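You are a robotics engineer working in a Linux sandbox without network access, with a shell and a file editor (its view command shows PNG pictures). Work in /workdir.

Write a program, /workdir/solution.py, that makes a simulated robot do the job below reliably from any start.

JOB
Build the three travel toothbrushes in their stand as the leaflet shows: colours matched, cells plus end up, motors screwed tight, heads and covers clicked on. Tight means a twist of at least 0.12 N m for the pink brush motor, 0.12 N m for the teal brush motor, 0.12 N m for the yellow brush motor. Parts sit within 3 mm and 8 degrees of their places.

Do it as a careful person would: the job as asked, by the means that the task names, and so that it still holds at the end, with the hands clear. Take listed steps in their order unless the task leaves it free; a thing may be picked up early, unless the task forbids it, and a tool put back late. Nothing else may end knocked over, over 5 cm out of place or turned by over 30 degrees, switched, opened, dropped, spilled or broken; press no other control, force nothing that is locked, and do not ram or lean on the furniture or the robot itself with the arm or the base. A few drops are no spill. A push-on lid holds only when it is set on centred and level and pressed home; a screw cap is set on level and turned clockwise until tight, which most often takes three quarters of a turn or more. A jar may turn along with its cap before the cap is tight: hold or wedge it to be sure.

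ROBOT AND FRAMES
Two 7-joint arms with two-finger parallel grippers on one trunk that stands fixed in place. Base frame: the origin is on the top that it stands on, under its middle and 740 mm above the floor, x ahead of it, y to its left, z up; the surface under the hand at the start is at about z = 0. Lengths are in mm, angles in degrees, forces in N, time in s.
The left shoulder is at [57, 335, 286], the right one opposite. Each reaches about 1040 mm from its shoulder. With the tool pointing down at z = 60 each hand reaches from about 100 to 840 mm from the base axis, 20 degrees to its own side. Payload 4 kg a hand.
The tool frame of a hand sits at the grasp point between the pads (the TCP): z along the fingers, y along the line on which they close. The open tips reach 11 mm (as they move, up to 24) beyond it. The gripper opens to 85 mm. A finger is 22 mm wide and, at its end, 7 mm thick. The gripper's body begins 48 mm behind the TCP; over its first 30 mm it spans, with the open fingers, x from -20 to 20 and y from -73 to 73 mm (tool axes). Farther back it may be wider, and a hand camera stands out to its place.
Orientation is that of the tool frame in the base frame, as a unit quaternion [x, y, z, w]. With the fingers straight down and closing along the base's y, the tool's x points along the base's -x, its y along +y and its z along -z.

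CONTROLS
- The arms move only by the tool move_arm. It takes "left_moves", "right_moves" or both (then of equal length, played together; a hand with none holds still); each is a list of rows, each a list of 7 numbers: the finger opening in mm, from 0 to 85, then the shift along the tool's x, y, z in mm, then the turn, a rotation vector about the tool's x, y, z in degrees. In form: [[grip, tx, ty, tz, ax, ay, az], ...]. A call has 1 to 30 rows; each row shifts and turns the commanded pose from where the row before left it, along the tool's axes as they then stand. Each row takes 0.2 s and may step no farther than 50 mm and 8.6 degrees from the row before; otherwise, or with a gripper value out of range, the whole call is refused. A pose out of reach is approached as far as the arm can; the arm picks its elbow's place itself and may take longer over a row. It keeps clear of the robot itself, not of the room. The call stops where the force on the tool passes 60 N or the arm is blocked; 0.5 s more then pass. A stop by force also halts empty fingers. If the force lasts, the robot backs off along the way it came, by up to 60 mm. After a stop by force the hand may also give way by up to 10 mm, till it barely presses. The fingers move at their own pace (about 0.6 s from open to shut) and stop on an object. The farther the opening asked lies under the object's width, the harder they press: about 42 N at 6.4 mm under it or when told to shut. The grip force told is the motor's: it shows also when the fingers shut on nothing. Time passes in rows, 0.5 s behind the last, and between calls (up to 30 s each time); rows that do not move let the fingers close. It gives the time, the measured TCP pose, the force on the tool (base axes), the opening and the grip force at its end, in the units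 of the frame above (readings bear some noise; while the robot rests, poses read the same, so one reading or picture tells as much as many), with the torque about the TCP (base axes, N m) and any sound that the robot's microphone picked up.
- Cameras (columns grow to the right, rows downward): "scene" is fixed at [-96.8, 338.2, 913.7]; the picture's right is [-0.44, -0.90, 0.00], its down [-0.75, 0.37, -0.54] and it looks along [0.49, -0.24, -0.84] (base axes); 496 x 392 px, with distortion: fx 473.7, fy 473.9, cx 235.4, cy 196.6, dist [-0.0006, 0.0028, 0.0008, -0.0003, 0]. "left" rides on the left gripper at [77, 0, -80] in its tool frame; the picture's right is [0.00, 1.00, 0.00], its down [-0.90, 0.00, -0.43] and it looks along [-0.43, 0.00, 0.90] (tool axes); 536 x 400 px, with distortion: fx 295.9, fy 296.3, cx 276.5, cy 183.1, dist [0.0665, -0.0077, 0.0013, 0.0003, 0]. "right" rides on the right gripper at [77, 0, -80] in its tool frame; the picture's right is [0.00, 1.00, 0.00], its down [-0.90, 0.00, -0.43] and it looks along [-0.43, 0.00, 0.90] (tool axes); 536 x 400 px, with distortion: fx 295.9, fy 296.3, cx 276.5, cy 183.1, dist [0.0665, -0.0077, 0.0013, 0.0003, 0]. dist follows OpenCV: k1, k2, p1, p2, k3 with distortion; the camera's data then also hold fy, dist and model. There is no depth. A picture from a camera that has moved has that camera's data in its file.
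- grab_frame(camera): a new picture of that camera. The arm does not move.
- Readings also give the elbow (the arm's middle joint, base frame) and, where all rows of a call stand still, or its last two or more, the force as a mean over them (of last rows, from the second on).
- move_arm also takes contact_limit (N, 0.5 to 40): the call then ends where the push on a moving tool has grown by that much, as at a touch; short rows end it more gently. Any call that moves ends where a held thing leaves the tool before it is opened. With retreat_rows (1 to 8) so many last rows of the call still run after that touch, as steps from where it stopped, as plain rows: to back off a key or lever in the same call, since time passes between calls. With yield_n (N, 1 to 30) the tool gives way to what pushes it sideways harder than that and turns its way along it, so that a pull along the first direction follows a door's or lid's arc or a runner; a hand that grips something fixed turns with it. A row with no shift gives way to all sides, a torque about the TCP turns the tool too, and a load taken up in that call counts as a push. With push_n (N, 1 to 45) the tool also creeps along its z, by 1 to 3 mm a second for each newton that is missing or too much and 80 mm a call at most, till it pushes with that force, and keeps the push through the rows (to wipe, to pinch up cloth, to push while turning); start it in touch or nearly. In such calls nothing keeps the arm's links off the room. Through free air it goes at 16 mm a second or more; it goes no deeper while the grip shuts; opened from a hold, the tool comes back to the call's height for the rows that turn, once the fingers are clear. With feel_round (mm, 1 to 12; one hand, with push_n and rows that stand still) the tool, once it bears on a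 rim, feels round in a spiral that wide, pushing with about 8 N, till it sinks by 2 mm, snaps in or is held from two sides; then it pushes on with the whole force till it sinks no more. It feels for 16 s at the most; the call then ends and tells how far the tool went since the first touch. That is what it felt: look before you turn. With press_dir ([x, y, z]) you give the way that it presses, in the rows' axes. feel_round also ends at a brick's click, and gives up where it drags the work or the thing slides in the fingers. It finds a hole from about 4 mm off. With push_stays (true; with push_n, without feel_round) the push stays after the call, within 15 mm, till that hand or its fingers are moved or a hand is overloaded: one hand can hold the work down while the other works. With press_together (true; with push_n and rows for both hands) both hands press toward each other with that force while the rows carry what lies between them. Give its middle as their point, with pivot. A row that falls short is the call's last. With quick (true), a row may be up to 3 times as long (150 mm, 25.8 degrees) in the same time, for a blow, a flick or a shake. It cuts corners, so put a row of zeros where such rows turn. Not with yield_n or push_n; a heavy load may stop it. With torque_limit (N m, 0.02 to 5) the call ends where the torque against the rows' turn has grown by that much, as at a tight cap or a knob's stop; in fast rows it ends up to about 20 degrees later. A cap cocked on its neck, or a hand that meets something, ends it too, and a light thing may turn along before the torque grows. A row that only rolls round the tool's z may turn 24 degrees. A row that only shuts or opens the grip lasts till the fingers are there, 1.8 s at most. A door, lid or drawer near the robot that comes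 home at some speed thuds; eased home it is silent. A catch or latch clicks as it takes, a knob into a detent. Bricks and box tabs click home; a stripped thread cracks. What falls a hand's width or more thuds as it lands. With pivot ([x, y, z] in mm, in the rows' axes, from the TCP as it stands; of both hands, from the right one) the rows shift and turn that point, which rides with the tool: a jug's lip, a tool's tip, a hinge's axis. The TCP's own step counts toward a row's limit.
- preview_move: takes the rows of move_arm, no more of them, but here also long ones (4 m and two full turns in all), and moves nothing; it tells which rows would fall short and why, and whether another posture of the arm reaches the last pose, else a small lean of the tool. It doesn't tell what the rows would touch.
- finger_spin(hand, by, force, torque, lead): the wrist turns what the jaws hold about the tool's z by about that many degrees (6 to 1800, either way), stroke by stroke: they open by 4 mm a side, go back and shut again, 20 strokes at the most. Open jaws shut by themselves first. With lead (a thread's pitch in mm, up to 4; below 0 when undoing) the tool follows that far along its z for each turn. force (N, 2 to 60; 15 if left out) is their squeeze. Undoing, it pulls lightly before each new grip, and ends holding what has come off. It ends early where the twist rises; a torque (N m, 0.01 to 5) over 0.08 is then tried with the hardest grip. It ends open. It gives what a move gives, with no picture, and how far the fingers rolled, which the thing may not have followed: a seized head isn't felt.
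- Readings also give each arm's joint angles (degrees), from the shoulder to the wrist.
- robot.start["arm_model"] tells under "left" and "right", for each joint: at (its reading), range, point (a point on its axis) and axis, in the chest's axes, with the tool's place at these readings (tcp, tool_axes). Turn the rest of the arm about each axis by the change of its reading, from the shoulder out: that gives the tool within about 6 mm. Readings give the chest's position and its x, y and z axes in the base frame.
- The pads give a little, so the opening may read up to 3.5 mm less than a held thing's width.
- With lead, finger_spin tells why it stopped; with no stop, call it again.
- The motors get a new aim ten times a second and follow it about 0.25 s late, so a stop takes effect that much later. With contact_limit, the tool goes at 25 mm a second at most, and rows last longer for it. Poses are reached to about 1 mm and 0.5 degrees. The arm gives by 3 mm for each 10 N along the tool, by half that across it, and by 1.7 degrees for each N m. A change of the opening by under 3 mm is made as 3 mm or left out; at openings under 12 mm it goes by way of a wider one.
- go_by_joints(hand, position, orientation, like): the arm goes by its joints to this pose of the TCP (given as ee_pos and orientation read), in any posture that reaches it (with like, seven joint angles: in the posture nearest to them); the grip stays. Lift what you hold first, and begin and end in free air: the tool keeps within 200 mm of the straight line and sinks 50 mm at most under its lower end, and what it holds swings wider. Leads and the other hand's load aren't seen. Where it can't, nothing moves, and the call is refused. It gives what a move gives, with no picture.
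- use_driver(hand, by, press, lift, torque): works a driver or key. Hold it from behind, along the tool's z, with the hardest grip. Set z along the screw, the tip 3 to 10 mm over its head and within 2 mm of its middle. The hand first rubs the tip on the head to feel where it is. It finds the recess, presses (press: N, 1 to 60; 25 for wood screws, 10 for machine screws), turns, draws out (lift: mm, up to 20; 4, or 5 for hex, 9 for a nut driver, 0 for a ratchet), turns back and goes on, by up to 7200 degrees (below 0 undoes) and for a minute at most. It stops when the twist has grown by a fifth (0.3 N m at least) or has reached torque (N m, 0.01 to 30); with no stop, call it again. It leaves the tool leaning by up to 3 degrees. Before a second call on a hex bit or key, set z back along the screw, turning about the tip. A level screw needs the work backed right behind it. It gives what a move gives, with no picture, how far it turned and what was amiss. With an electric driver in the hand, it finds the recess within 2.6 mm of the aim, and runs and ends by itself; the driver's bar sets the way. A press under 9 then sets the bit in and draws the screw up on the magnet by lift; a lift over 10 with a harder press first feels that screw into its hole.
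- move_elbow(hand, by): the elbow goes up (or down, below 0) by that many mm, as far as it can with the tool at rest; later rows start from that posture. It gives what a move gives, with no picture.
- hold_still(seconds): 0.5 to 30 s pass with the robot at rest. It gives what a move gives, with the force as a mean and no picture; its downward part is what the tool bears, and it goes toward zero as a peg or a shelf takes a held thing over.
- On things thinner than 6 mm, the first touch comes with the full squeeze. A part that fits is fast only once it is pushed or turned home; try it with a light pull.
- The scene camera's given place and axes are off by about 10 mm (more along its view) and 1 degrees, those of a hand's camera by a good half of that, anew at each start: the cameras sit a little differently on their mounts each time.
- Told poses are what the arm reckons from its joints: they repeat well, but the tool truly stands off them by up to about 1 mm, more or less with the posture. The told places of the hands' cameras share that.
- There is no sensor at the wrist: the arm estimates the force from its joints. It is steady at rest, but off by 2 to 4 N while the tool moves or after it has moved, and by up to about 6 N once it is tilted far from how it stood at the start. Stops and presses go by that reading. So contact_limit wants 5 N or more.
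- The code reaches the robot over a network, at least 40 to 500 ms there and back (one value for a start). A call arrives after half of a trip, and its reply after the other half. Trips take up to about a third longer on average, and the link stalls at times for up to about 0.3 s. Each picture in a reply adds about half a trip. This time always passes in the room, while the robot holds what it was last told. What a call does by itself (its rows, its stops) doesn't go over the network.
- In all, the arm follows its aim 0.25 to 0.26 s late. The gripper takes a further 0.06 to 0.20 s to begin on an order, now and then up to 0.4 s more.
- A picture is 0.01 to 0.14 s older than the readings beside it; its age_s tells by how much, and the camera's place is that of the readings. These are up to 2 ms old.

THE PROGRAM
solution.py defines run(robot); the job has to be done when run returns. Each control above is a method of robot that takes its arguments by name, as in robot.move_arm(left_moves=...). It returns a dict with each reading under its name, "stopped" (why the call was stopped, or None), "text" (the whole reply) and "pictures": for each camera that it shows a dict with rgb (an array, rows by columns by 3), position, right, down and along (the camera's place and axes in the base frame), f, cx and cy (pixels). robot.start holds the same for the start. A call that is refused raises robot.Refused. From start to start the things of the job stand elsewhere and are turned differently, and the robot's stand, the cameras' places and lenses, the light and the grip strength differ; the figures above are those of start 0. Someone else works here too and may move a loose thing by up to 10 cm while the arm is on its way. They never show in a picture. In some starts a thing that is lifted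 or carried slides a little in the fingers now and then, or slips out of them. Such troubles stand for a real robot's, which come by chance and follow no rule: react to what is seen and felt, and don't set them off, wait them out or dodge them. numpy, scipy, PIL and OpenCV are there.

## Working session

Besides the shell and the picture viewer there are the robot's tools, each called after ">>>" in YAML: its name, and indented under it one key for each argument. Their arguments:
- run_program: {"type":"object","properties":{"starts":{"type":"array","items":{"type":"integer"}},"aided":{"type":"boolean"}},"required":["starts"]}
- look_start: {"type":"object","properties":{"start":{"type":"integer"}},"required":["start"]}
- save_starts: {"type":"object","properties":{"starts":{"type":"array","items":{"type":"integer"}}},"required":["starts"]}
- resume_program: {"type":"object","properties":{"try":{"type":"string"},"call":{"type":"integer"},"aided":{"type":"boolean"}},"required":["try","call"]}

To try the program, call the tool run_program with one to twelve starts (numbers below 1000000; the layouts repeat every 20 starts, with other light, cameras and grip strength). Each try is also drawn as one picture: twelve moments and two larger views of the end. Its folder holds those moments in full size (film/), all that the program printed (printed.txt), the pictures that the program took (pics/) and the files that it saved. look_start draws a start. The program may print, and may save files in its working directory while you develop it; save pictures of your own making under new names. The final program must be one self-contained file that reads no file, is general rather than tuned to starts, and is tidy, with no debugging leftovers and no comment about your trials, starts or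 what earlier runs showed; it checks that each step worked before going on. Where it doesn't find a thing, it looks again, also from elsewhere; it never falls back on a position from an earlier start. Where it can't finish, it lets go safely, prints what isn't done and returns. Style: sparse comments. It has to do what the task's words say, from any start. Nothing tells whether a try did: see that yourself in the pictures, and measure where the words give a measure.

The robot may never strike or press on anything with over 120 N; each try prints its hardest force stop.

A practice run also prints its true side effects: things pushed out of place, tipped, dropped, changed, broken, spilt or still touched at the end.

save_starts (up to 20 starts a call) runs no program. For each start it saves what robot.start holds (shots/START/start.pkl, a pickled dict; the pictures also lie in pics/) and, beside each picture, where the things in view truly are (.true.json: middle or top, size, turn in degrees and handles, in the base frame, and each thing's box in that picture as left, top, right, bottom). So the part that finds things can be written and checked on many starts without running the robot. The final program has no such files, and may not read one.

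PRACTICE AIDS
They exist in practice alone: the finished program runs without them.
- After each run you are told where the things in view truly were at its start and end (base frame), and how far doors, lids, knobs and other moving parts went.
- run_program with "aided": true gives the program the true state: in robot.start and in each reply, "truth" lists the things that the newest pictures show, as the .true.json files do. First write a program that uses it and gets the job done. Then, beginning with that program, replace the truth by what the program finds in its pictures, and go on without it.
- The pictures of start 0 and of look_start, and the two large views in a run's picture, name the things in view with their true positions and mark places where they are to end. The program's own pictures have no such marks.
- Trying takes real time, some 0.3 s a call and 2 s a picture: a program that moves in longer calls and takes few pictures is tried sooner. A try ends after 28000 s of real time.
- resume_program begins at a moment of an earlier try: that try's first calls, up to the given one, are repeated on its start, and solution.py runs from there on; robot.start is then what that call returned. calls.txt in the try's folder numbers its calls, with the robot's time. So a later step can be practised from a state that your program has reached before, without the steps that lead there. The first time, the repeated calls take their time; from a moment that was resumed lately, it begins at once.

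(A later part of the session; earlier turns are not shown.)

```bash
cd /workdir && cat src/f_find.py dev/hooks.py dev/build.sh dev/ed.py dev/lg.sh
```

```text
# ---------------------------------------------------------------- finding the stand and the furniture

DECK = 24.0
PITCH = 70.0
COLLAR = (DECK - 0.1, 19.0, DECK, 19.0, "own")


class Stand:
    """Where the stand is: the middle of its top, its heading, and its sockets' colours along that."""

    def __init__(self, middle, yaw, order):
        self.middle, self.yaw, self.order = np.array(middle, float), yaw, order

    def socket(self, colour):
        return self.middle + (self.order.index(colour) - 1) * PITCH * heading(self.yaw)

    def under(self, points):
        return (abs((points - self.middle) @ turn(UP, self.yaw))[..., :2] < (108, 30)).all(-1)

    def spheres(self):
        local = lattice(np.linspace(-104, 104, 36), np.linspace(-26, 26, 9), [-4])
        return balls(self.middle + local @ turn(UP, self.yaw).T, 4.5)


def find_stand(views, near, span):
    """The best row of three coloured rings at the height of the stand's top, and its score."""
    axis = np.arange(-span, span + 1, 2.0)
    grid = lattice(near[0] + axis, near[1] + axis, [DECK])
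    r = norm(lattice(*[np.arange(-26, 27, 2)] * 2)).reshape(27, 27)
    ring, rim = (r > 14) & (r < 19), (r > 22) & (r < 26)
    maps = {c: cv2.filter2D(agreed(views, c, grid).reshape(len(axis), -1), -1, ring / ring.sum() - rim / rim.sum())
            for c in COLOURS}
    yaws = np.arange(0, 180, 1.5)
    best = (-1.0, None)
    for order in itertools.permutations(COLOURS):
        cells = np.argsort(-maps[order[1]].ravel())[:150]
        ij = np.stack(np.divmod(cells, len(axis)))[:, :, None]
        step = heading(yaws).T[:2, None] * PITCH / 2
        each = np.array([map_coordinates(maps[c], ij + k * step, order=1) for k, c in zip((-1, 0, 1), order)])
        score = (each.min(0) + each.mean(0)) / 2
        i, j = np.unravel_index(score.argmax(), score.shape)
        if score[i, j] > best[0]:
            best = (score[i, j], Stand(grid[cells[i]], yaws[j], order))
    return best


def calibrate(views, stand, mount):
    """How a hand's camera truly sits, from its views of the stand; also the stand and the misfit in pixels."""
    seen = []
    for view in views:
        score, here = find_stand([view.remount(mount)], stand.middle, 120)
        for colour in stand.order:
            guess = (here if score > 0.3 and norm(here.middle - stand.middle) < 25 else stand).socket(colour)
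            fit = Fit([view], SHAPES["socket"], colour, guess, UP, (4, 4, 0.04 * norm(view.eye - guess), 0, 0, 0), reach=5)
            if fit.match > 0.7 and fit.count > 100:
                seen += [(view, colour, points - fit.base, pixels, normals) for _, points, pixels, normals in fit.edges]
    if len({id(s[0]) for s in seen}) < 2:
        return mount, stand, np.inf

    def misfit(x):
        now = Stand(x[6:9], x[9], stand.order)
        gaps = [((view.remount(x[:6]).project(now.socket(colour) + offsets) - pixels) * normals).sum(1)
                for view, colour, offsets, pixels, normals in seen]
        return np.concatenate(gaps + [x[:3] / 0.8, x[3:6] / 5, [(x[8] - DECK) * 2]])

    x = np.r_[mount, stand.middle, stand.yaw]
    for scale in (2.0, 0.3):
        x = least_squares(misfit, x, loss="soft_l1", f_scale=scale).x
    return x[:6], Stand(x[6:9], x[9], stand.order), float(np.percentile(abs(misfit(x)), 85))


def matched_points(views):
    """Points in the room, from features that two views share."""
    sift, features, found = cv2.SIFT_create(contrastThreshold=0.02), [], [np.zeros((0, 3))]
    for view in views:
        grey = np.uint8(255 * np.clip(view.hsv[2] / 1.1, 0, 1))
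        keys, words = sift.detectAndCompute(grey, np.uint8(view.depth > 0))
        if len(keys) > 1:
            features.append((view.eye, view.rays([k.pt for k in keys]), unit(np.sqrt(words))))
    for (eye_a, rays_a, words_a), (eye_b, rays_b, words_b) in itertools.combinations(features, 2):
        base = eye_b - eye_a
        likeness = words_a @ words_b.T
        likeness[abs(unit(np.cross(base, rays_a)) @ rays_b.T) > 0.012] = 0
        first, second = np.argsort(-likeness, 1)[:, :2].T
        rows = np.arange(len(first))
        best, other = likeness[rows, first], likeness[rows, second]
        a, b = rays_a, rays_b[first]
        cos = (a * b).sum(1)
        far_a = (a @ base - cos * (b @ base)) / (1 - cos ** 2 + 1e-9)
        far_b = cos * far_a - b @ base
        good = (best > 0.9) & (1 - best < 0.6 * (1 - other)) & (cos < 0.985) & (np.minimum(far_a, far_b) > 100)
        found.append((eye_a + far_a[:, None] * a + eye_b + far_b[:, None] * b)[good] / 2)
    return np.vstack(found)


def find_leaflet(views):
    """The corners of the leaflet on its easel (foot, foot, top, top), or None."""
    points = matched_points(views)
    points = points[(points[:, 2] > 45) & (points[:, 2] < 380) & (norm(points[:, :2]) > 150)]
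    if len(points) < 60:
        return None
    a, b, c = points[np.random.default_rng(0).integers(len(points), size=(3, 600))]
    normals = unit(np.cross(b - a, c - a))
    on = (abs(points @ normals.T - (a * normals).sum(1)) < 6) & (norm(normals[:, :2]) > 0.6)
    on = on[:, on.sum(0).argmax()]
    if on.sum() < max(60, 0.3 * len(points)):
        return None
    for _ in range(3):
        middle = points[on].mean(0)
        normal = np.linalg.svd(points[on] - middle, full_matrices=False)[2][2]
        on = abs((points - middle) @ normal) < 7
    along, rise = across(normal)
    ends = np.percentile((points[on] - middle) @ along, (0.5, 99.5)) + (-25, 25)
    heights = np.array([0, np.percentile(points[on, 2], 99.5) + 22])
    return np.array([middle + s * along + (z - middle[2]) / rise[2] * rise for z in heights for s in ends])


def slab(corners, radius):
    """Spheres that fill a four-cornered sheet."""
    a, b, c, _ = corners
    st = lattice(*[np.linspace(0, 1, int(norm(e - a) / radius) + 2) for e in (b, c)])
    return balls(a + st @ [b - a, c - a], radius)


def ground_map(views, names, z, share, step):
    """The table's grid, and how much of these colours it has at a height."""
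    xs, ys = np.arange(-250, 1050, step), np.arange(-750, 750, step)
    grid = lattice(xs, ys, [z]).reshape(len(xs), len(ys), 3)
    return grid, agreed(views, names, grid, share)


def opened(mask, size):
    disc = cv2.getStructuringElement(cv2.MORPH_ELLIPSE, (size, size))
    return cv2.morphologyEx(np.uint8(mask), cv2.MORPH_OPEN, disc)


def find_clutter(views):
    """Spheres over whatever big dark or green things stand on the table."""
    grid, low = ground_map(views, "black green", 15, 0.5, 10)
    solid = opened((low > 0.5) & (ground_map(views, "black green", 45, 0.5, 10)[1] > 0.5), 6)
    feet = grid[::2, ::2][cv2.dilate(solid, np.ones((2, 2)))[::2, ::2] > 0]
    return balls(np.concatenate([feet + z * UP for z in (5, 35, 65)]), 22.0)


class Board:
    """A wooden tray with two rows of three pegs."""
    top = 8.0

    def __init__(self, middle, yaw):
        self.middle, self.R = at(middle, 0), turn(UP, yaw)
        self.pegs = self.middle + lattice([-58, 0, 58], [-26, 26], [0]) @ self.R.T

    def under(self, points):
        return (abs((points - self.middle) @ self.R)[..., :2] < (84, 49)).all(-1)

    def spheres(self):
        top = lattice(np.linspace(-80, 80, 24), np.linspace(-45, 45, 14), [4])
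        return balls(self.middle + top @ self.R.T, 4.5)


def find_boards(views):
    grid, wood = ground_map(views, "wood", 8, 0.8, 2)
    count, labels = cv2.connectedComponents(opened(cv2.blur(wood, (5, 5)) > 0.45, 17))
    boards = []
    for k in range(1, count):
        middle, (a, b), yaw = cv2.minAreaRect(np.float32(grid[labels == k][:, :2]))
        if 130 < max(a, b) < 200 and 70 < min(a, b) < 125:
            boards.append(Board(middle, yaw + 90 * (a < b)))
    return boards


# ---------------------------------------------------------------- finding the parts

class Part:
    """A part of a brush: the middle of its lower end and its axis, as last seen."""

    def __init__(self, kind, colour, base, axis, score=0.0):
        self.kind, self.colour, self.shape = kind, colour, SHAPES[kind]
        self.base, self.axis, self.score = base, axis, score
        self.name = f"{colour} {kind}" if colour else kind

    @property
    def middle(self):
        return self.base + self.shape.middle * self.axis

    @property
    def lying(self):
        return abs(self.axis[2]) < 0.7

    def spheres(self):
        if self.kind == "ring":
            return balls(circle(self.base, self.axis, 2, 11, 16)[0], 3.0)
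        out = [np.zeros((0, 4))]
        for h0, r0, h1, r1, _ in self.shape.cones:
            r = max(r0, r1)
            ends = np.clip([h0, h1], 0.6 * r, self.shape.length - 0.6 * r)
            out.append(rod(*(self.base + h * self.axis for h in ends), r))
        return np.vstack(out)

    def moved(self, p, R):
        return Part(self.kind, self.colour, p + R @ self.base, R @ self.axis)

    def overlaps(self, other):
        a, b = self.spheres(), other.spheres()
        return (norm(a[:, None, :3] - b[:, :3]) < 0.6 * (a[:, 3:] + b[:, 3])).any()

    def fitted(self, views, slack, reach, either_way=False):
        """The part as these views show it, scored; either_way also tries it end for end."""
        found = []
        for way in (1, -1)[:1 + either_way]:
            tilt = slack / 4
            fit = Fit(views, self.shape, self.colour, self.middle - way * self.shape.middle * self.axis,
                      way * self.axis, (slack, slack, slack / 4, tilt, tilt, 2 * slack), reach=reach)
            part = Part(self.kind, self.colour, fit.base, fit.axis)
            part.match, part.like = fit.match, likeness(views, self.shape, self.colour, fit.base, fit.axis)
            part.score = (part.match + part.like) / 2 - 0.08 * (part.axis[2] < -0.7)
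            found.append(part)
        if either_way and self.kind == "motor":
            return max(found, key=lambda p: p.score + 0.3 * shaft_shows(views, p.base, p.axis))
        return max(found, key=lambda p: p.score)


class Brush(Part):
    """What stands in one socket so far: its axis, and how high the lower end of each part sits."""

    def __init__(self, colour, socket):
        self.kind, self.colour, self.name = "brush", colour, f"{colour} brush"
        self.base, self.axis, self.heights = at(socket, 0), UP, {}

    shape = property(lambda self: Shape(self.cones(self.heights)))
    top = property(lambda self: self.point(max(self.shape.length, DECK)))

    def point(self, height):
        return self.base + height * self.axis

    def cones(self, heights):
        return [(max(z + h0, DECK), r0, z + h1, r1, cue) for kind, z in heights.items()
                for h0, r0, h1, r1, cue in SHAPES[kind].cones if kind != "cell" or z + h1 > 63]

    def measure(self, views, doubt=None):
        """Takes the brush's place and lean from these views; a part in doubt may or may not be on it."""
        maybe = self.cones({doubt: HOLDS[doubt].seat} if doubt else {})
        sure = {kind: z for kind, z in self.heights.items() if kind != doubt}
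        shape = Shape([], [(DECK,) + rim[1:] for rim in SHAPES["socket"].rims])
        if sure or doubt:
            bore = [(sure["handle"] + 58, 7.7, "dark", 1)] if sure and "motor" not in sure else []
            shape = Shape([COLLAR] + self.cones(sure), bore, [c[:4] + (None,) for c in maybe if c[4] != "clear"])
        lean = 1.2 * bool(sure)
        fit = Fit(views, shape, self.colour, self.base, unit(self.axis + UP), (4, 4, 0.5, lean, lean, 0),
                  reach=10, pivot=max(DECK, 1.6 * shape.middle))
        note('   measure', self.name, r1(fit.base + self.top[2] * fit.axis), r1(np.degrees(fit.axis[:2])), round(fit.match, 2), fit.count)  # dev
        self.fit = fit  # dev
        if fit.match < 0.45 or fit.count < 30 or angle(fit.axis, UP) > 5:
            return False
        self.base, self.axis = fit.base - fit.base[2] * fit.axis, fit.axis
        return True

    def gauge(self, views, kind):
        """How high these views show a part to sit, or None if it isn't there."""
        z = HOLDS[kind].seat
        if kind == "cell":
            levels = np.arange(67, 110, 2.0)
            green = levels[agreed(views, "green", self.point(levels[:, None])) > 0.6]
            spots = circle(self.base, self.axis, 58, 3, 12)[0]
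            shine = [view.read(view.hsv[2] * (1 - view.hsv[1]), view.project(spots)).mean() for view in views]
            note('   cell', r1(shine, 2), len(green))  # dev
            self.fit = shine, len(green)  # dev
            return green.max() - 48 if len(green) > 2 else z if np.mean(shine) > 0.2 else None
        rest = {other: height for other, height in self.heights.items() if other != kind}
        shape = Shape(self.cones({kind: z}), others=[COLLAR] + self.cones(rest))
        fit = Fit(views, shape, self.colour, self.base, self.axis, (1.5, 1.5, 4, 1.2, 1.2, 0), pivot=z)
        note('   gauge', kind, round(z + fit.moved[2], 1), round(fit.match, 2), fit.count)  # dev
        self.fit = fit  # dev
        return z + fit.moved[2] if fit.match > (0.7 if kind == "ring" else 0.5) and fit.moved[2] > -4.5 else None


def probes(shape, colour):
    """Points from a part's middle that must show a colour (to some degree), and points that must not."""
    if shape is SHAPES["ring"]:
        def around(r):
            return circle(np.zeros(3), UP, 0, r, 12)[0]
        return [("dark", 0.7, around(12))], ("dark", np.vstack([around(5), around(18)]))
    inside, names = [], set()
    for h0, _, h1, _, cue in shape.cones:
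        if cue and h1 - h0 > 5:
            name = colour if cue in ("own", "clear") else cue
            names.add(name)
            heights = np.arange(h0 + 3, h1 - 1, 5) - shape.middle
            inside.append((name, 0.4 if cue == "clear" else 0.8, lattice([0], [0], heights)))
    beside = [circle(np.zeros(3), UP, h * shape.middle, shape.radius + 6, 4)[0] for h in (-0.6, 0, 0.6)]
    ends = np.tile(lattice([0], [0], [-shape.middle - 8, shape.middle + 8]), (3, 1))
    return inside, (" ".join(names), np.vstack(beside + [ends]))


def propose(views, kind, colour, seeds, count, share):
    """The likeliest poses of a part that stands or lies on these points."""
    shape = SHAPES[kind]
    axes = [UP] if kind == "ring" else [UP, -UP] + list(heading(np.arange(0, 360, 15.0)))
    frames = np.array([np.vstack([across(a), a]) for a in axes])
    rest = [shape.middle] if kind == "ring" else [shape.middle, shape.length - shape.middle] + [shape.radius] * 24
    inside, (names, outside) = probes(shape, colour)
    likely = []
    for chunk in (seeds[k:k + 600] for k in range(0, len(seeds), 600)):
        middles = chunk[:, None] + np.outer(rest, UP)
        score = np.concatenate([agreed(views, name, middles[:, :, None] + points @ frames, share) / full
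                                for name, full, points in inside], 2).clip(0, 1).mean(2)
        i, j = np.nonzero(score > 0.45)
        if len(i):
            spill = agreed(views, names, middles[i, j, None] + outside @ frames[j]).mean(1)
            likely.append((middles[i, j], j, score[i, j] - spill))
    if not likely:
        return []
    middles, j, score = map(np.concatenate, zip(*likely))
    out = []
    while len(out) < count and score.max() > 0.35:
        k = score.argmax()
        out.append(Part(kind, colour, middles[k] - shape.middle * axes[j[k]], axes[j[k]], score[k]))
        score[(norm(middles - middles[k]) < 18) & ((j < 2) == (j[k] < 2))] = 0
    return out


def seeds_for(views, kind, colour, grid, share):
    """The points of a square grid on the table at which a part of this look may rest."""
    if kind != "ring":
        return grid[agreed(views, colour or "dark green", grid + 6 * UP, share) > 0.2]
    ring = np.uint8(abs(norm(lattice(*[np.arange(-15, 16, 3)] * 2)) - 12) < 1.6).reshape(11, 11)
    seeds = []
    for level, allowed in ((grid, True), (grid + 9 * UP, grid[:, 2] == Board.top)):
        dark = agreed(views, "dark", level + 2 * UP, share).reshape(round(len(grid) ** 0.5), -1)
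        seeds.append(level[(cv2.filter2D(dark, -1, ring / ring.sum()).ravel() > 0.15) & allowed])
    return np.vstack(seeds)


def find_parts(views, wanted, room, near, span, known=()):
    """The parts of a list of (kind, colour) that these views show within a square of the table.

    Parts that are known from before are preferred where they still fit. What isn't found at first
    is sought again as something that is hidden in many of the views.
    """
    axis = np.arange(-span, span + 1, 3.0)
    grid = lattice(near[0] + axis, near[1] + axis, [0])
    grid[:, 2] = room.floor(grid)
    guesses, candidates, left = list(known), [], list(wanted)
    for share in (0.5, 1.0):
        seeds = {}
        for kind, colour in sorted(set(left), key=str):
            if (colour or kind) not in seeds:
                seeds[colour or kind] = seeds_for(views, kind, colour, grid, share)
            guesses += propose(views, kind, colour, seeds[colour or kind], 3 + 2 * wanted.count((kind, colour)), share)
        for guess in guesses:
            close = sorted((v for v in views if v.sees(guess.middle, v.project(guess.middle))),
                           key=lambda v: norm(v.eye - guess.middle))[:6]
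            if close and all(norm((guess.middle - brush.base)[:2]) > 24 for brush in room.brushes):
                reach = np.clip(1700 / norm(close[len(close) // 2].eye - guess.middle), 4, 9)
                part = guess.fitted(close, 4, reach, either_way=guess.kind != "ring")
                candidates.append((part.score + 0.1 * (guess in known), part))
        guesses, left, found = [], list(wanted), []
        for _, part in sorted(candidates, key=lambda entry: -entry[0]):
            if part.score > 0.4 and (part.kind, part.colour) in left and not any(map(part.overlaps, found)):
                left.remove((part.kind, part.colour))
                found.append(part)
    room.candidates = [c[1] for c in candidates]  # dev
    return found


import pickle, time, traceback, os, sys
def r1(v, k=1): return np.round(np.asarray(v, float), k).tolist()
STATE = {}
LOG = open('log.txt', 'w')
def note(*a): print(f"[{STATE.get('t', 0):.0f}|{time.process_time():.0f}|{STATE['spy'].n if 'spy' in STATE else 0}]", *a, file=LOG, flush=True)
_print = print
def print(*a, **k):
    if 'file' not in k: note('!!', *a)
    _print(*a, **k)
class Spy:
    def __init__(s, robot): s.r = robot; s.start = robot.start; s.Refused = robot.Refused; s.n = 0; s.pics = []; STATE['spy'] = s; s.last = robot.start; s.truth = None; s.out = open('shots.pks', 'wb'); s.moves = open('moves.pks', 'wb')
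    def __getattr__(s, name):
        def call(**kw):
            try: o = getattr(s.r, name)(**kw)
            except s.Refused as e: note('REFUSED', name, str(e)[:150]); raise
            s.n += 1
            if name == 'grab_frame':
                job = STATE.get('job'); arm = [a for a in job.arms if a.side == kw['camera']][0]; f = sys._getframe(2); stack = []
                while f and len(stack) < 4: stack.append(f.f_code.co_name); f = f.f_back
                p = dict(o['pictures'][kw['camera']], side=kw['camera'], truth=o.get('truth'), n=s.n, mount=arm.mount, stack=stack, step=STATE.get('step'),
                         load=arm.load and (arm.load.kind, arm.load.colour, arm.load.base.copy(), arm.load.axis.copy()),
                         brushes=[(b.colour, b.base.copy(), b.axis.copy(), dict(b.heights)) for b in job.room.brushes],
                         loose=[(b.kind, b.colour, b.base.copy(), b.axis.copy()) for b in job.room.loose],
                         read={k: v for k, v in s.last.items() if k not in ('text', 'truth', 'pictures', 'arm_model')})
                p['rgb'] = cv2.imencode('.png', p['rgb'])[1]; pickle.dump(p, s.out); s.out.flush(); s.truth = o.get('truth')
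            else:
                keep = lambda r: {k: v for k, v in r.items() if k.startswith(('left_', 'right_', 'stopped')) or k == 't'}
                pickle.dump((s.n, name, kw, keep(s.last), keep(o), STATE.get('step')), s.moves); s.moves.flush()
                s.last = o; STATE['t'] = o['t']
                extra = [x[:130] for x in o['text'].split('\n') if not x.startswith(('left_', 'right_', 'chest', 't:', 'left joints', 'right joints', 'stops so', 'hardest')) and 'as much as was asked' not in x and 'amount asked' not in x]
                if extra: note('call', name, extra)
            return o
        return call
def _truth(self, load, brush):
    T = STATE['spy'].truth
    if not T: return
    if load is not None:
        held = load.moved(self.arm.p, self.arm.R); c = held.base + held.shape.length / 2 * held.axis
        t = min((t for t in T if load.kind in t['name']), key=lambda t: norm(c - t['centre']), default=None)
        if t: note('   TRUE load off (tool)', r1((t['centre'] - c) @ self.arm.R), 'tilt', t['tilt'], 'vs', r1(angle(held.axis, UP)))
    ts = [t for t in T if norm((t['centre'] - brush.base)[:2]) < 20 and 'stand' not in t['name']]
    note('   TRUE', [(t['name'].split()[-1], r1((t['centre'] - brush.point(t['centre'][2]))[:2]), t['foot_top_z'][0], t['tilt'], t['yaw']) for t in ts])
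Job.truth = _truth
def _checkpoint(self):
    r = self.room; n = STATE['spy'].n + STATE.get('n0', 0)
    pickle.dump(dict(model=STATE['spy'].start['arm_model'], fixtures=r.fixtures, walls=r.walls, headroom=r.headroom, stand=(r.stand.middle, r.stand.yaw, r.stand.order),
                     boards=[(b.middle, bearing(b.R[:, 0])) for b in r.boards], loose=[(b.kind, b.colour, b.base, b.axis) for b in r.loose],
                     brushes=[(b.colour, b.base, b.axis, dict(b.heights)) for b in r.brushes], mounts=[a.mount for a in self.arms], arm=self.arms.index(self.arm), surveys=self.surveys),
                open(f'state_{n}.pkl', 'wb'))
    note('checkpoint', n)
Job.checkpoint = _checkpoint
def restore(robot, path):
    S = pickle.load(open(path, 'rb')); robot.start.setdefault('arm_model', S['model'])
    job = Job(robot); r = job.room
    r.fixtures, r.walls, r.headroom, r.stand = S['fixtures'], S['walls'], S['headroom'], Stand(*S['stand'])
    r.boards = [Board(*b) for b in S['boards']]; r.loose = [Part(*b) for b in S['loose']]
    for c, base, axis, h in S['brushes']:
        b = Brush(c, base); b.base, b.axis, b.heights = base, axis, h; r.brushes.append(b)
    for a, m in zip(job.arms, S['mounts']): a.mount = m
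    r.busy, job.surveys = job.arms[S['arm']], S['surveys']; STATE['n0'] = int(path.split('_')[-1][:-4])
    return job
def dev_run(robot, state=None, until=None):
    spy = Spy(robot)
    job = STATE['job'] = restore(spy, state) if state else Job(spy)
    try:
        if not state: job.prepare(); job.checkpoint()
        for kind in STEPS:
            if kind == until: break
            for brush in job.room.brushes:
                if kind not in brush.heights:
                    note('==', kind, brush.name); STATE['step'] = (kind, brush.colour)
                    job.build(kind, brush); job.checkpoint()
        print('DONE')
    except Exception: print(traceback.format_exc()[-700:])
    job.withdraw()
    import resource; note('memory', resource.getrusage(resource.RUSAGE_SELF).ru_maxrss // 1024)
#!/bin/bash
# usage: build.sh "args of dev_run"
cd /workdir; (cat src/[a-z]*.py dev/hooks.py; echo "def run(robot): dev_run(robot, $1)") > solution.py; python3 -m py_compile solution.py
def sub(f,a,b):
    f='/workdir/src/'+f; s=open(f).read(); assert s.count(a)==1,(f,s.count(a),a); open(f,'w').write(s.replace(a,b))
def between(f,a,b,new):
    f='/workdir/src/'+f; s=open(f).read(); assert s.count(a)==1,(f,a); i=s.index(a); j=s.index(b,i+len(a)) if b else len(s); open(f,'w').write(s[:i]+new+s[j:])
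#!/bin/bash
# lg.sh run start [grep -v pattern]
cut -c1-${W:-190} /workdir/runs/$1_start$2/log.txt | grep -v -E "${3:-XXXX}"
```

```bash
cd /workdir && grep -n -A45 "== head" runs/028_start105/log.txt | cut -c1-200 | head -120
```

```text
306:[1861|115|1036] == head teal brush
307-[1861|116|1036]   plan teal head left 1.2 True
308-[1889|116|1047]    refind teal head [342.6, -275.5, 26.8] [-0.01, -0.0, 1.0] 1.0 0.48
309-[1898|117|1052]    at grasp [-0.1, -0.4, 0.0] 0.88 0.48 lean -0.2
310-[1900|117|1053]    width 12.2 26.6
311-[1911|118|1062]    measure teal brush [445.9, 79.5, 115.3] [-0.2, -0.6] 0.82 287
312-[1913|118|1065]    load [-0.0, -0.0, 1.0, -0.0, 0.7, 0.0, -0.0] amount 0.2 match 0.75 0.81 57 width 12.2
313-[1915|118|1067]    TRUE load off (tool) [0.1, -0.4, -0.4] tilt 1 vs 0.6
314-[1915|118|1067]    TRUE [('handle', [-0.2, -0.3], 4.0, 0, 51.0), ('cell', [-0.2, -0.3], 8.0, 0, 179.0), ('ring', [-0.1, -0.1], 48.0, 0, -88.0), ('motor', [-0.0, 0.2], 52.0, 0, -33.0), ('head', [0.
315-[1919|118|1069]    felt [445.8, 79.3, 140.7] [0.3, -0.4, -1.9] [-2.7, 2.0, 1.4]
316-[1922|118|1071]    felt [446.8, 78.6, 137.8] [0.3, -0.1, 0.0] [-3.8, 0.6, 4.6]
317-[1922|118|1071]    insert head (0, 0) height 105.8 [-3.8, 0.6, 4.6]
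318-[1923|118|1072]    push [448.0, 78.2, 137.5] [-5.1, 1.5, 11.7]
319-[1924|118|1073]    push [447.8, 77.4, 136.9] [-4.2, 1.9, 17.3]
320-[1926|118|1074]    push [448.2, 78.1, 136.1] [-4.7, 1.8, 23.3]
321-[1927|118|1075] call move_arm ['heard: snap']
322-[1927|118|1075]    push [447.2, 78.3, 131.0] [-5.2, 2.4, 22.6]
323-[1941|118|1085]    measure teal brush [446.0, 79.3, 168.2] [-0.1, -0.5] 0.77 322
324-[1941|118|1085]    gauge head 100.4 1.0 72
325-[1941|118|1085]    TRUE [('handle', [-0.3, -0.4], 4.0, 0, 51.0), ('cell', [-0.3, -0.4], 8.0, 0, 179.0), ('ring', [-0.3, -0.3], 48.0, 0, -88.0), ('motor', [-0.2, -0.0], 52.0, 0, -33.0), ('head', [-
326-[1941|118|1085] checkpoint 1085
327:[1941|118|1085] == head yellow brush
328-[1941|119|1085]   plan yellow head left 0.6 True
329-[1955|120|1092]    refind yellow head [308.9, -164.4, 27.8] [0.0, 0.0, 1.0] 1.0 0.56
330-[1966|121|1100]    at grasp [-0.9, 0.4, -0.0] 0.98 0.44 lean -0.0
331-[1968|121|1101]    width 12.2 22.7
332-[1980|122|1111]    measure yellow brush [423.4, 13.8, 114.8] [-0.6, -0.1] 0.83 289
333-[1983|122|1114]    load [-0.7, 0.2, -1.7, -0.2, 6.3, -0.0, 0.0] amount 0.79 match 0.6 0.87 53 width 12.2
334-[1988|122|1119]    TRUE load off (tool) [-62.7, 30.6, 20.2] tilt 1 vs 0.9
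335-[1988|122|1119]    TRUE [('cell', [-1.3, 0.0], 8.0, 0, 141.0), ('ring', [-1.1, 0.1], 48.0, 0, -86.0), ('handle', [-0.3, 0.0], 4.0, 0, 137.0)]
336-[1991|122|1121]    felt [423.7, 13.7, 141.2] [-0.2, 0.1, -0.1] [-3.1, 1.3, 4.9]
337-[1991|122|1121]    insert head (0, 0) height 110.1 [-3.1, 1.3, 4.9]
338-[1992|122|1122]    push [424.2, 13.6, 138.1] [-2.5, 2.6, 8.5]
339-[1994|122|1123]    push [424.2, 13.1, 137.2] [-3.1, 1.7, 12.6]
340-[1995|122|1124]    push [424.4, 13.5, 136.6] [-3.2, 1.5, 17.1]
341-[1997|122|1125]    push [424.5, 13.0, 135.4] [-3.2, 1.8, 23.0]
342-[1998|122|1126] call move_arm ['heard: snap']
343-[1998|122|1126]    push [423.6, 13.7, 130.6] [-2.5, 2.8, 20.9]
344-[2011|122|1136]    measure yellow brush [424.0, 15.8, 167.9] [-0.1, 0.6] 0.87 322
345-[2011|122|1136]    gauge head 100.7 1.0 74
346-[2011|122|1136]    TRUE [('cell', [-0.3, -0.4], 8.0, 0, 141.0), ('ring', [-0.3, -0.6], 48.0, 0, -86.0), ('handle', [-0.3, 0.6], 4.0, 0, 137.0)]
347-[2011|122|1136] checkpoint 1136
348:[2011|122|1136] == head pink brush
349-[2011|124|1136]   plan pink head left 0.6 True
350-[2026|124|1143]    refind pink head [325.4, -219.6, 27.3] [-0.01, 0.0, 1.0] 1.0 0.54
351-[2035|125|1148]    at grasp [-0.3, -1.0, -0.1] 1.0 0.47 lean 0.0
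352-[2036|125|1149]    width 12.2 28.8
353-[2048|126|1159]    measure pink brush [466.9, 146.3, 114.4] [-0.7, -0.5] 0.85 288
354-[2050|126|1162]    load [1.2, -0.1, 1.9, -0.0, -2.2, 0.0, -0.0] amount 0.73 match 0.73 0.79 48 width 12.2
355-[2055|126|1167]    TRUE load off (tool) [-0.4, -0.7, 3.1] tilt 1 vs 0.7
356-[2055|126|1167]    TRUE [('handle', [-1.0, 0.0], 4.0, 0, 179.0), ('cell', [-1.0, 1.0], 8.0, 0, -157.0), ('ring', [-1.8, 0.2], 48.0, 0, -152.0), ('motor', [-0.3, 0.5], 52.0, 0, 139.0), ('head', [0.
357-[2058|126|1169]    felt [467.1, 146.2, 143.7] [0.2, -1.1, 0.1] [-4.4, 2.1, 5.5]
358-[2058|126|1169]    insert head (0, 0) height 112.1 [-4.4, 2.1, 5.5]
359-[2066|127|1177]    measure pink brush [468.2, 146.2, 114.4] [-0.0, -0.5] 0.45 289
360-[2072|128|1183]    measure pink brush [468.0, 147.2, 114.4] [-0.2, 0.1] 0.44 288
361-[2078|129|1189]    measure pink brush [467.6, 146.8, 114.6] [-0.5, -0.1] 0.44 289
362-[2078|129|1189] !! pink brush, head: the pink brush isn't to be seen
363-[2078|129|1189] 
364-[2079|130|1190]    set down 1.2 [279.8, 119.8, 32.0]
365-[2086|130|1193] call move_arm ['heard: snap', 'stopped in row 2 (left hand): the force on the tool passed its limit at 60 N (the readings are from after the stop); the commanded']
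366-[2086|130|1193] !! pink brush, head: the left arm was stopped: stopped in row 2 (left hand): the force on the tool passed its limit at 60 N (the readings are from after the stop); the commanded po
367-[2086|130|1193] 
368-[2087|131|1194]    set down 1.3 [279.8, 119.9, 32.0]
369-[2092|131|1197] call move_arm ['stopped in row 3 (left hand): the force on the tool passed its limit at 79 N (the readings are from after the stop); the commanded']
370-[2092|131|1197] !! pink brush, head: the left arm was stopped: stopped in row 3 (left hand): the force on the tool passed its limit at 79 N (the readings are from after the stop); the commanded po
371-[2092|131|1197] 
372-[2093|131|1198]    set down 1.5 [279.7, 119.9, 32.0]
373-[2097|132|1201] call move_arm ['stopped in row 2 (left hand): the force on the tool passed its limit at 60 N (the readings are from after the stop); the commanded']
374-[2097|132|1201] !! pink brush, head: the left arm was stopped: stopped in row 2 (left hand): the force on the tool passed its limit at 60 N (the readings are from after the stop); the commanded po
375-[2097|132|1201] 
376-[2099|132|1203]    set down 1.6 [279.7, 120.0, 32.0]
377-[2102|132|1205] call move_arm ['stopped in row 3 (left hand): the force on the tool passed its limit at 73 N (the readings are from after the stop); the commanded']
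378-[2102|132|1205] !! pink brush, head: the left arm was stopped: stopped in row 3 (left hand): the force on the tool passed its limit at 73 N (the readings are from after the stop); the commanded po
379-[2102|132|1205] 
380-[2104|133|1207]    set down 1.4 [279.7, 120.1, 32.0]
381-[2109|133|1210] call move_arm ['stopped in row 3 (left hand): the force on the tool passed its limit at 100 N (the readings are from after the stop); the commande']
382-[2109|133|1210] !! pink brush, head: the left arm was stopped: stopped in row 3 (left hand): the force on the tool passed its limit at 100 N (the readings are from after the stop); the commanded p
383-[2109|133|1210] 
384-[2111|134|1212]    set down 1.7 [279.8, 120.1, 32.0]
385-[2115|134|1215] call move_arm ['stopped in row 3 (left hand): the force on the tool passed its limit at 80 N (the readings are from after the stop); the commanded']
386-[2115|134|1215] !! pink brush, head: the left arm was stopped: stopped in row 3 (left hand): the force on the tool passed its limit at 80 N (the readings are from after the stop); the commanded po
387-[2115|134|1215] 
388-[2115|134|1215] !! Traceback (most recent call last):
389-  File "solution.py", line 2028, in dev_run
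390-    job.build(kind, brush); job.checkpoint()
391-    ~~~~~~~~~^^^^^^^^^^^^^
392-  File "solution.py", line 1928, in build
393-    raise Trouble(f"the {kind} of the {brush.name} isn't in place")
```

```bash
cd /workdir && grep -h -E "insert (head|cover)" runs/02[5-8]_start*/log.txt | awk '{print $3,$4,$5,$6,$7,$8,$9,$10}' | sort | awk '{printf "%s\n",$0}' | sed 's/height//' | awk '{print $1, $2, $3, $4}' | sort -k1,1 -k4,4n | awk '{printf "%s%s%s:%s  ", substr($1,1,1), $2,$3,$4} END {print ""}'; cat src/e_body.py
```

```text
c(0,0):92.7  c(0,0):92.8  c(0,0):92.8  c(0,0):93.0  c(0,0):93.0  c(0,0):93.0  c(0,0):93.1  c(0,0):93.1  c(0,0):93.1  c(0,0):93.1  c(0,0):93.2  c(0,0):93.3  c(0,0):93.3  c(0,0):93.3  c(0,0):93.4  c(0,0):93.4  c(0,0):93.5  c(0,0):93.5  c(0,0):93.5  c(0,0):93.5  c(-2.6,0):93.6  c(0,0):93.7  c(0,0):93.7  c(0,0):93.8  c(0,0):93.8  c(0,0):93.8  c(0,0):93.8  c(0,0):93.8  c(0,0):93.9  c(0,0):93.9  c(0,0):93.9  c(0,0):93.9  c(0,0):94.1  c(0,0):94.1  c(0,0):94.3  c(0,0):94.4  c(0,0):98.8  c(0,0):99.4  c(-1.3,0):167.4  c(0,0):167.5  c(0,-1.1):167.8  c(0,0):167.8  c(0,1.1):168.8  c(2.6,0):169.1  c(1.3,0):169.2  h(0,0):104.3  h(0,0):104.9  h(0,0):105.2  h(0,0):105.3  h(0,0):105.4  h(0,0):105.4  h(0,0):105.5  h(0,0):105.7  h(0,0):105.7  h(0,0):105.7  h(0,0):105.8  h(0,0):105.8  h(0,0):105.9  h(0,0):106.0  h(0,0):106.0  h(0,0):106.1  h(0,0):106.2  h(0,0):106.4  h(0,0):106.9  h(0,0):106.9  h(0,0):107.1  h(0,0):107.9  h(0,0):108.0  h(0,0):108.1  h(0,0):108.3  h(0,0):108.4  h(0,0):108.6  h(0,0):108.9  h(0,0):108.9  h(0,0):108.9  h(0,0):109.0  h(0,0):109.0  h(0,0):109.1  h(0,0):109.2  h(0,0):109.4  h(0,0):109.4  h(0,0):109.5  h(0,0):109.6  h(0,0):109.7  h(0,0):109.8  h(0,0):109.9  h(0,0):110.1  h(0,0):110.8  h(0,0):110.9  h(0,0):112.1  


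# ---------------------------------------------------------------- the robot's body

CAMERA = np.array([77.0, 0.0, -80.0])
LINK = 50.0
PARKED = np.array([8.0, -5.0, 0.0, 60.0, 0.0, 105.0, 90.0])
MARGINS = np.array([0.0, 1.0, 3.0, 3.0, 4.0, 4.0, 5.0, 5.0, 5.0])


def tip_reach(width):
    """How far the fingertips stand beyond the TCP."""
    return np.sqrt(57.0 ** 2 - (width / 2 - 5.5) ** 2) - 32.8


def hand_boxes(width):
    """The half of the hand on the tool's +y side, as boxes: low and high x, y and z."""
    tip, y = tip_reach(width), width / 2
    return np.array([
        [(-11, 11), (y, y + 8), (tip - 20, tip)],
        [(-12, 12), (y, y + 15), (tip - 38, tip - 20)],
        [(-14, 14), (y + 3, y + 32), (tip - 60, tip - 38)],
        [(-20, 20), (y + 6, max(66, y + 32)), (-52, tip - 60)],
        [(-20, 20), (0, 73), (-105, -48)],
        [(-40, 40), (0, 45), (-160, -78)],
        [(60, 102), (0, 15), (-112, -72)],
        [(30, 90), (0, 8), (-145, -100)],
        [(0, 90), (0, 46), (-170, -140)],
    ], float)


def finger_corners(width):
    corners = np.array([lattice(*box) for box in hand_boxes(width)[:3]])
    return np.concatenate([corners, corners * [1, -1, 1]])


def mast():
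    """The post between the arms."""
    foot = [circle(np.zeros(3), UP, z, 39, 24)[0] for z in (12, 30)]
    plate = lattice(np.linspace(-101, 57, 18), np.linspace(-22, 22, 6), [94])
    return np.vstack([balls(foot, 12.0), balls([0, 0, 55], 42.0), balls(plate, 10.0),
                      rod((-8, 0, 100), (-200, 0, 900), 22.0)])


def link_points(chain, q):
    """Points along the middle of the upper arm, the forearm and the wrist."""
    points, _, tcp, tool = chain.forward(q)
    joints = [np.broadcast_to(chain.shoulder, tcp.shape), points[:, 3], points[:, 5], tcp - 170 * tool[:, :, 2]]
    return np.concatenate([np.linspace(a, b, n + 1, axis=1)[:, 1:] for a, b, n in zip(joints, joints[1:], (9, 7, 3))], 1)


def hand_gaps(p, R, width, load, spheres, walls, most=40.0):
    """For poses of a hand with its load: the gap to spheres and walls, and its lowest point's height."""
    boxes = hand_boxes(width)
    middles, halves, radii = boxes.mean(2), np.diff(boxes)[..., 0] / 2, MARGINS
    if load is not None:
        held = load.spheres()[::2]
        held[:, 1] = abs(held[:, 1])
        middles, halves = np.vstack([middles, held[:, :3]]), np.vstack([halves, 0 * held[:, :3]])
        radii = np.r_[radii, held[:, 3]]

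    def farthest(direction):
        d = direction @ R
        d[:, 1] = abs(d[:, 1])
        return p @ direction + (d @ middles.T + abs(d) @ halves.T + radii).max(1)

    gap = np.min([np.full(len(p), most)] + [offset - farthest(normal) for normal, offset in walls], 0)
    i, j = np.nonzero(cdist(p - 55 * R[:, :, 2], spheres[:, :3]) - spheres[:, 3] < 150 + most)
    local = np.einsum("nk,nkl->nl", spheres[j, :3] - p[i], R[i]).astype(np.float32)
    local[:, 1] = abs(local[:, 1])
    pairs = np.full(len(i), np.inf, np.float32)
    for middle, half, radius in zip(np.float32(middles), np.float32(halves), np.float32(radii)):
        out = np.maximum(abs(local - middle) - half, 0)
        pairs = np.minimum(pairs, np.sqrt(np.einsum("nk,nk->n", out, out)) - radius)
    np.minimum.at(gap, i, pairs - spheres[j, 3])
    return gap, -farthest(-UP)
```

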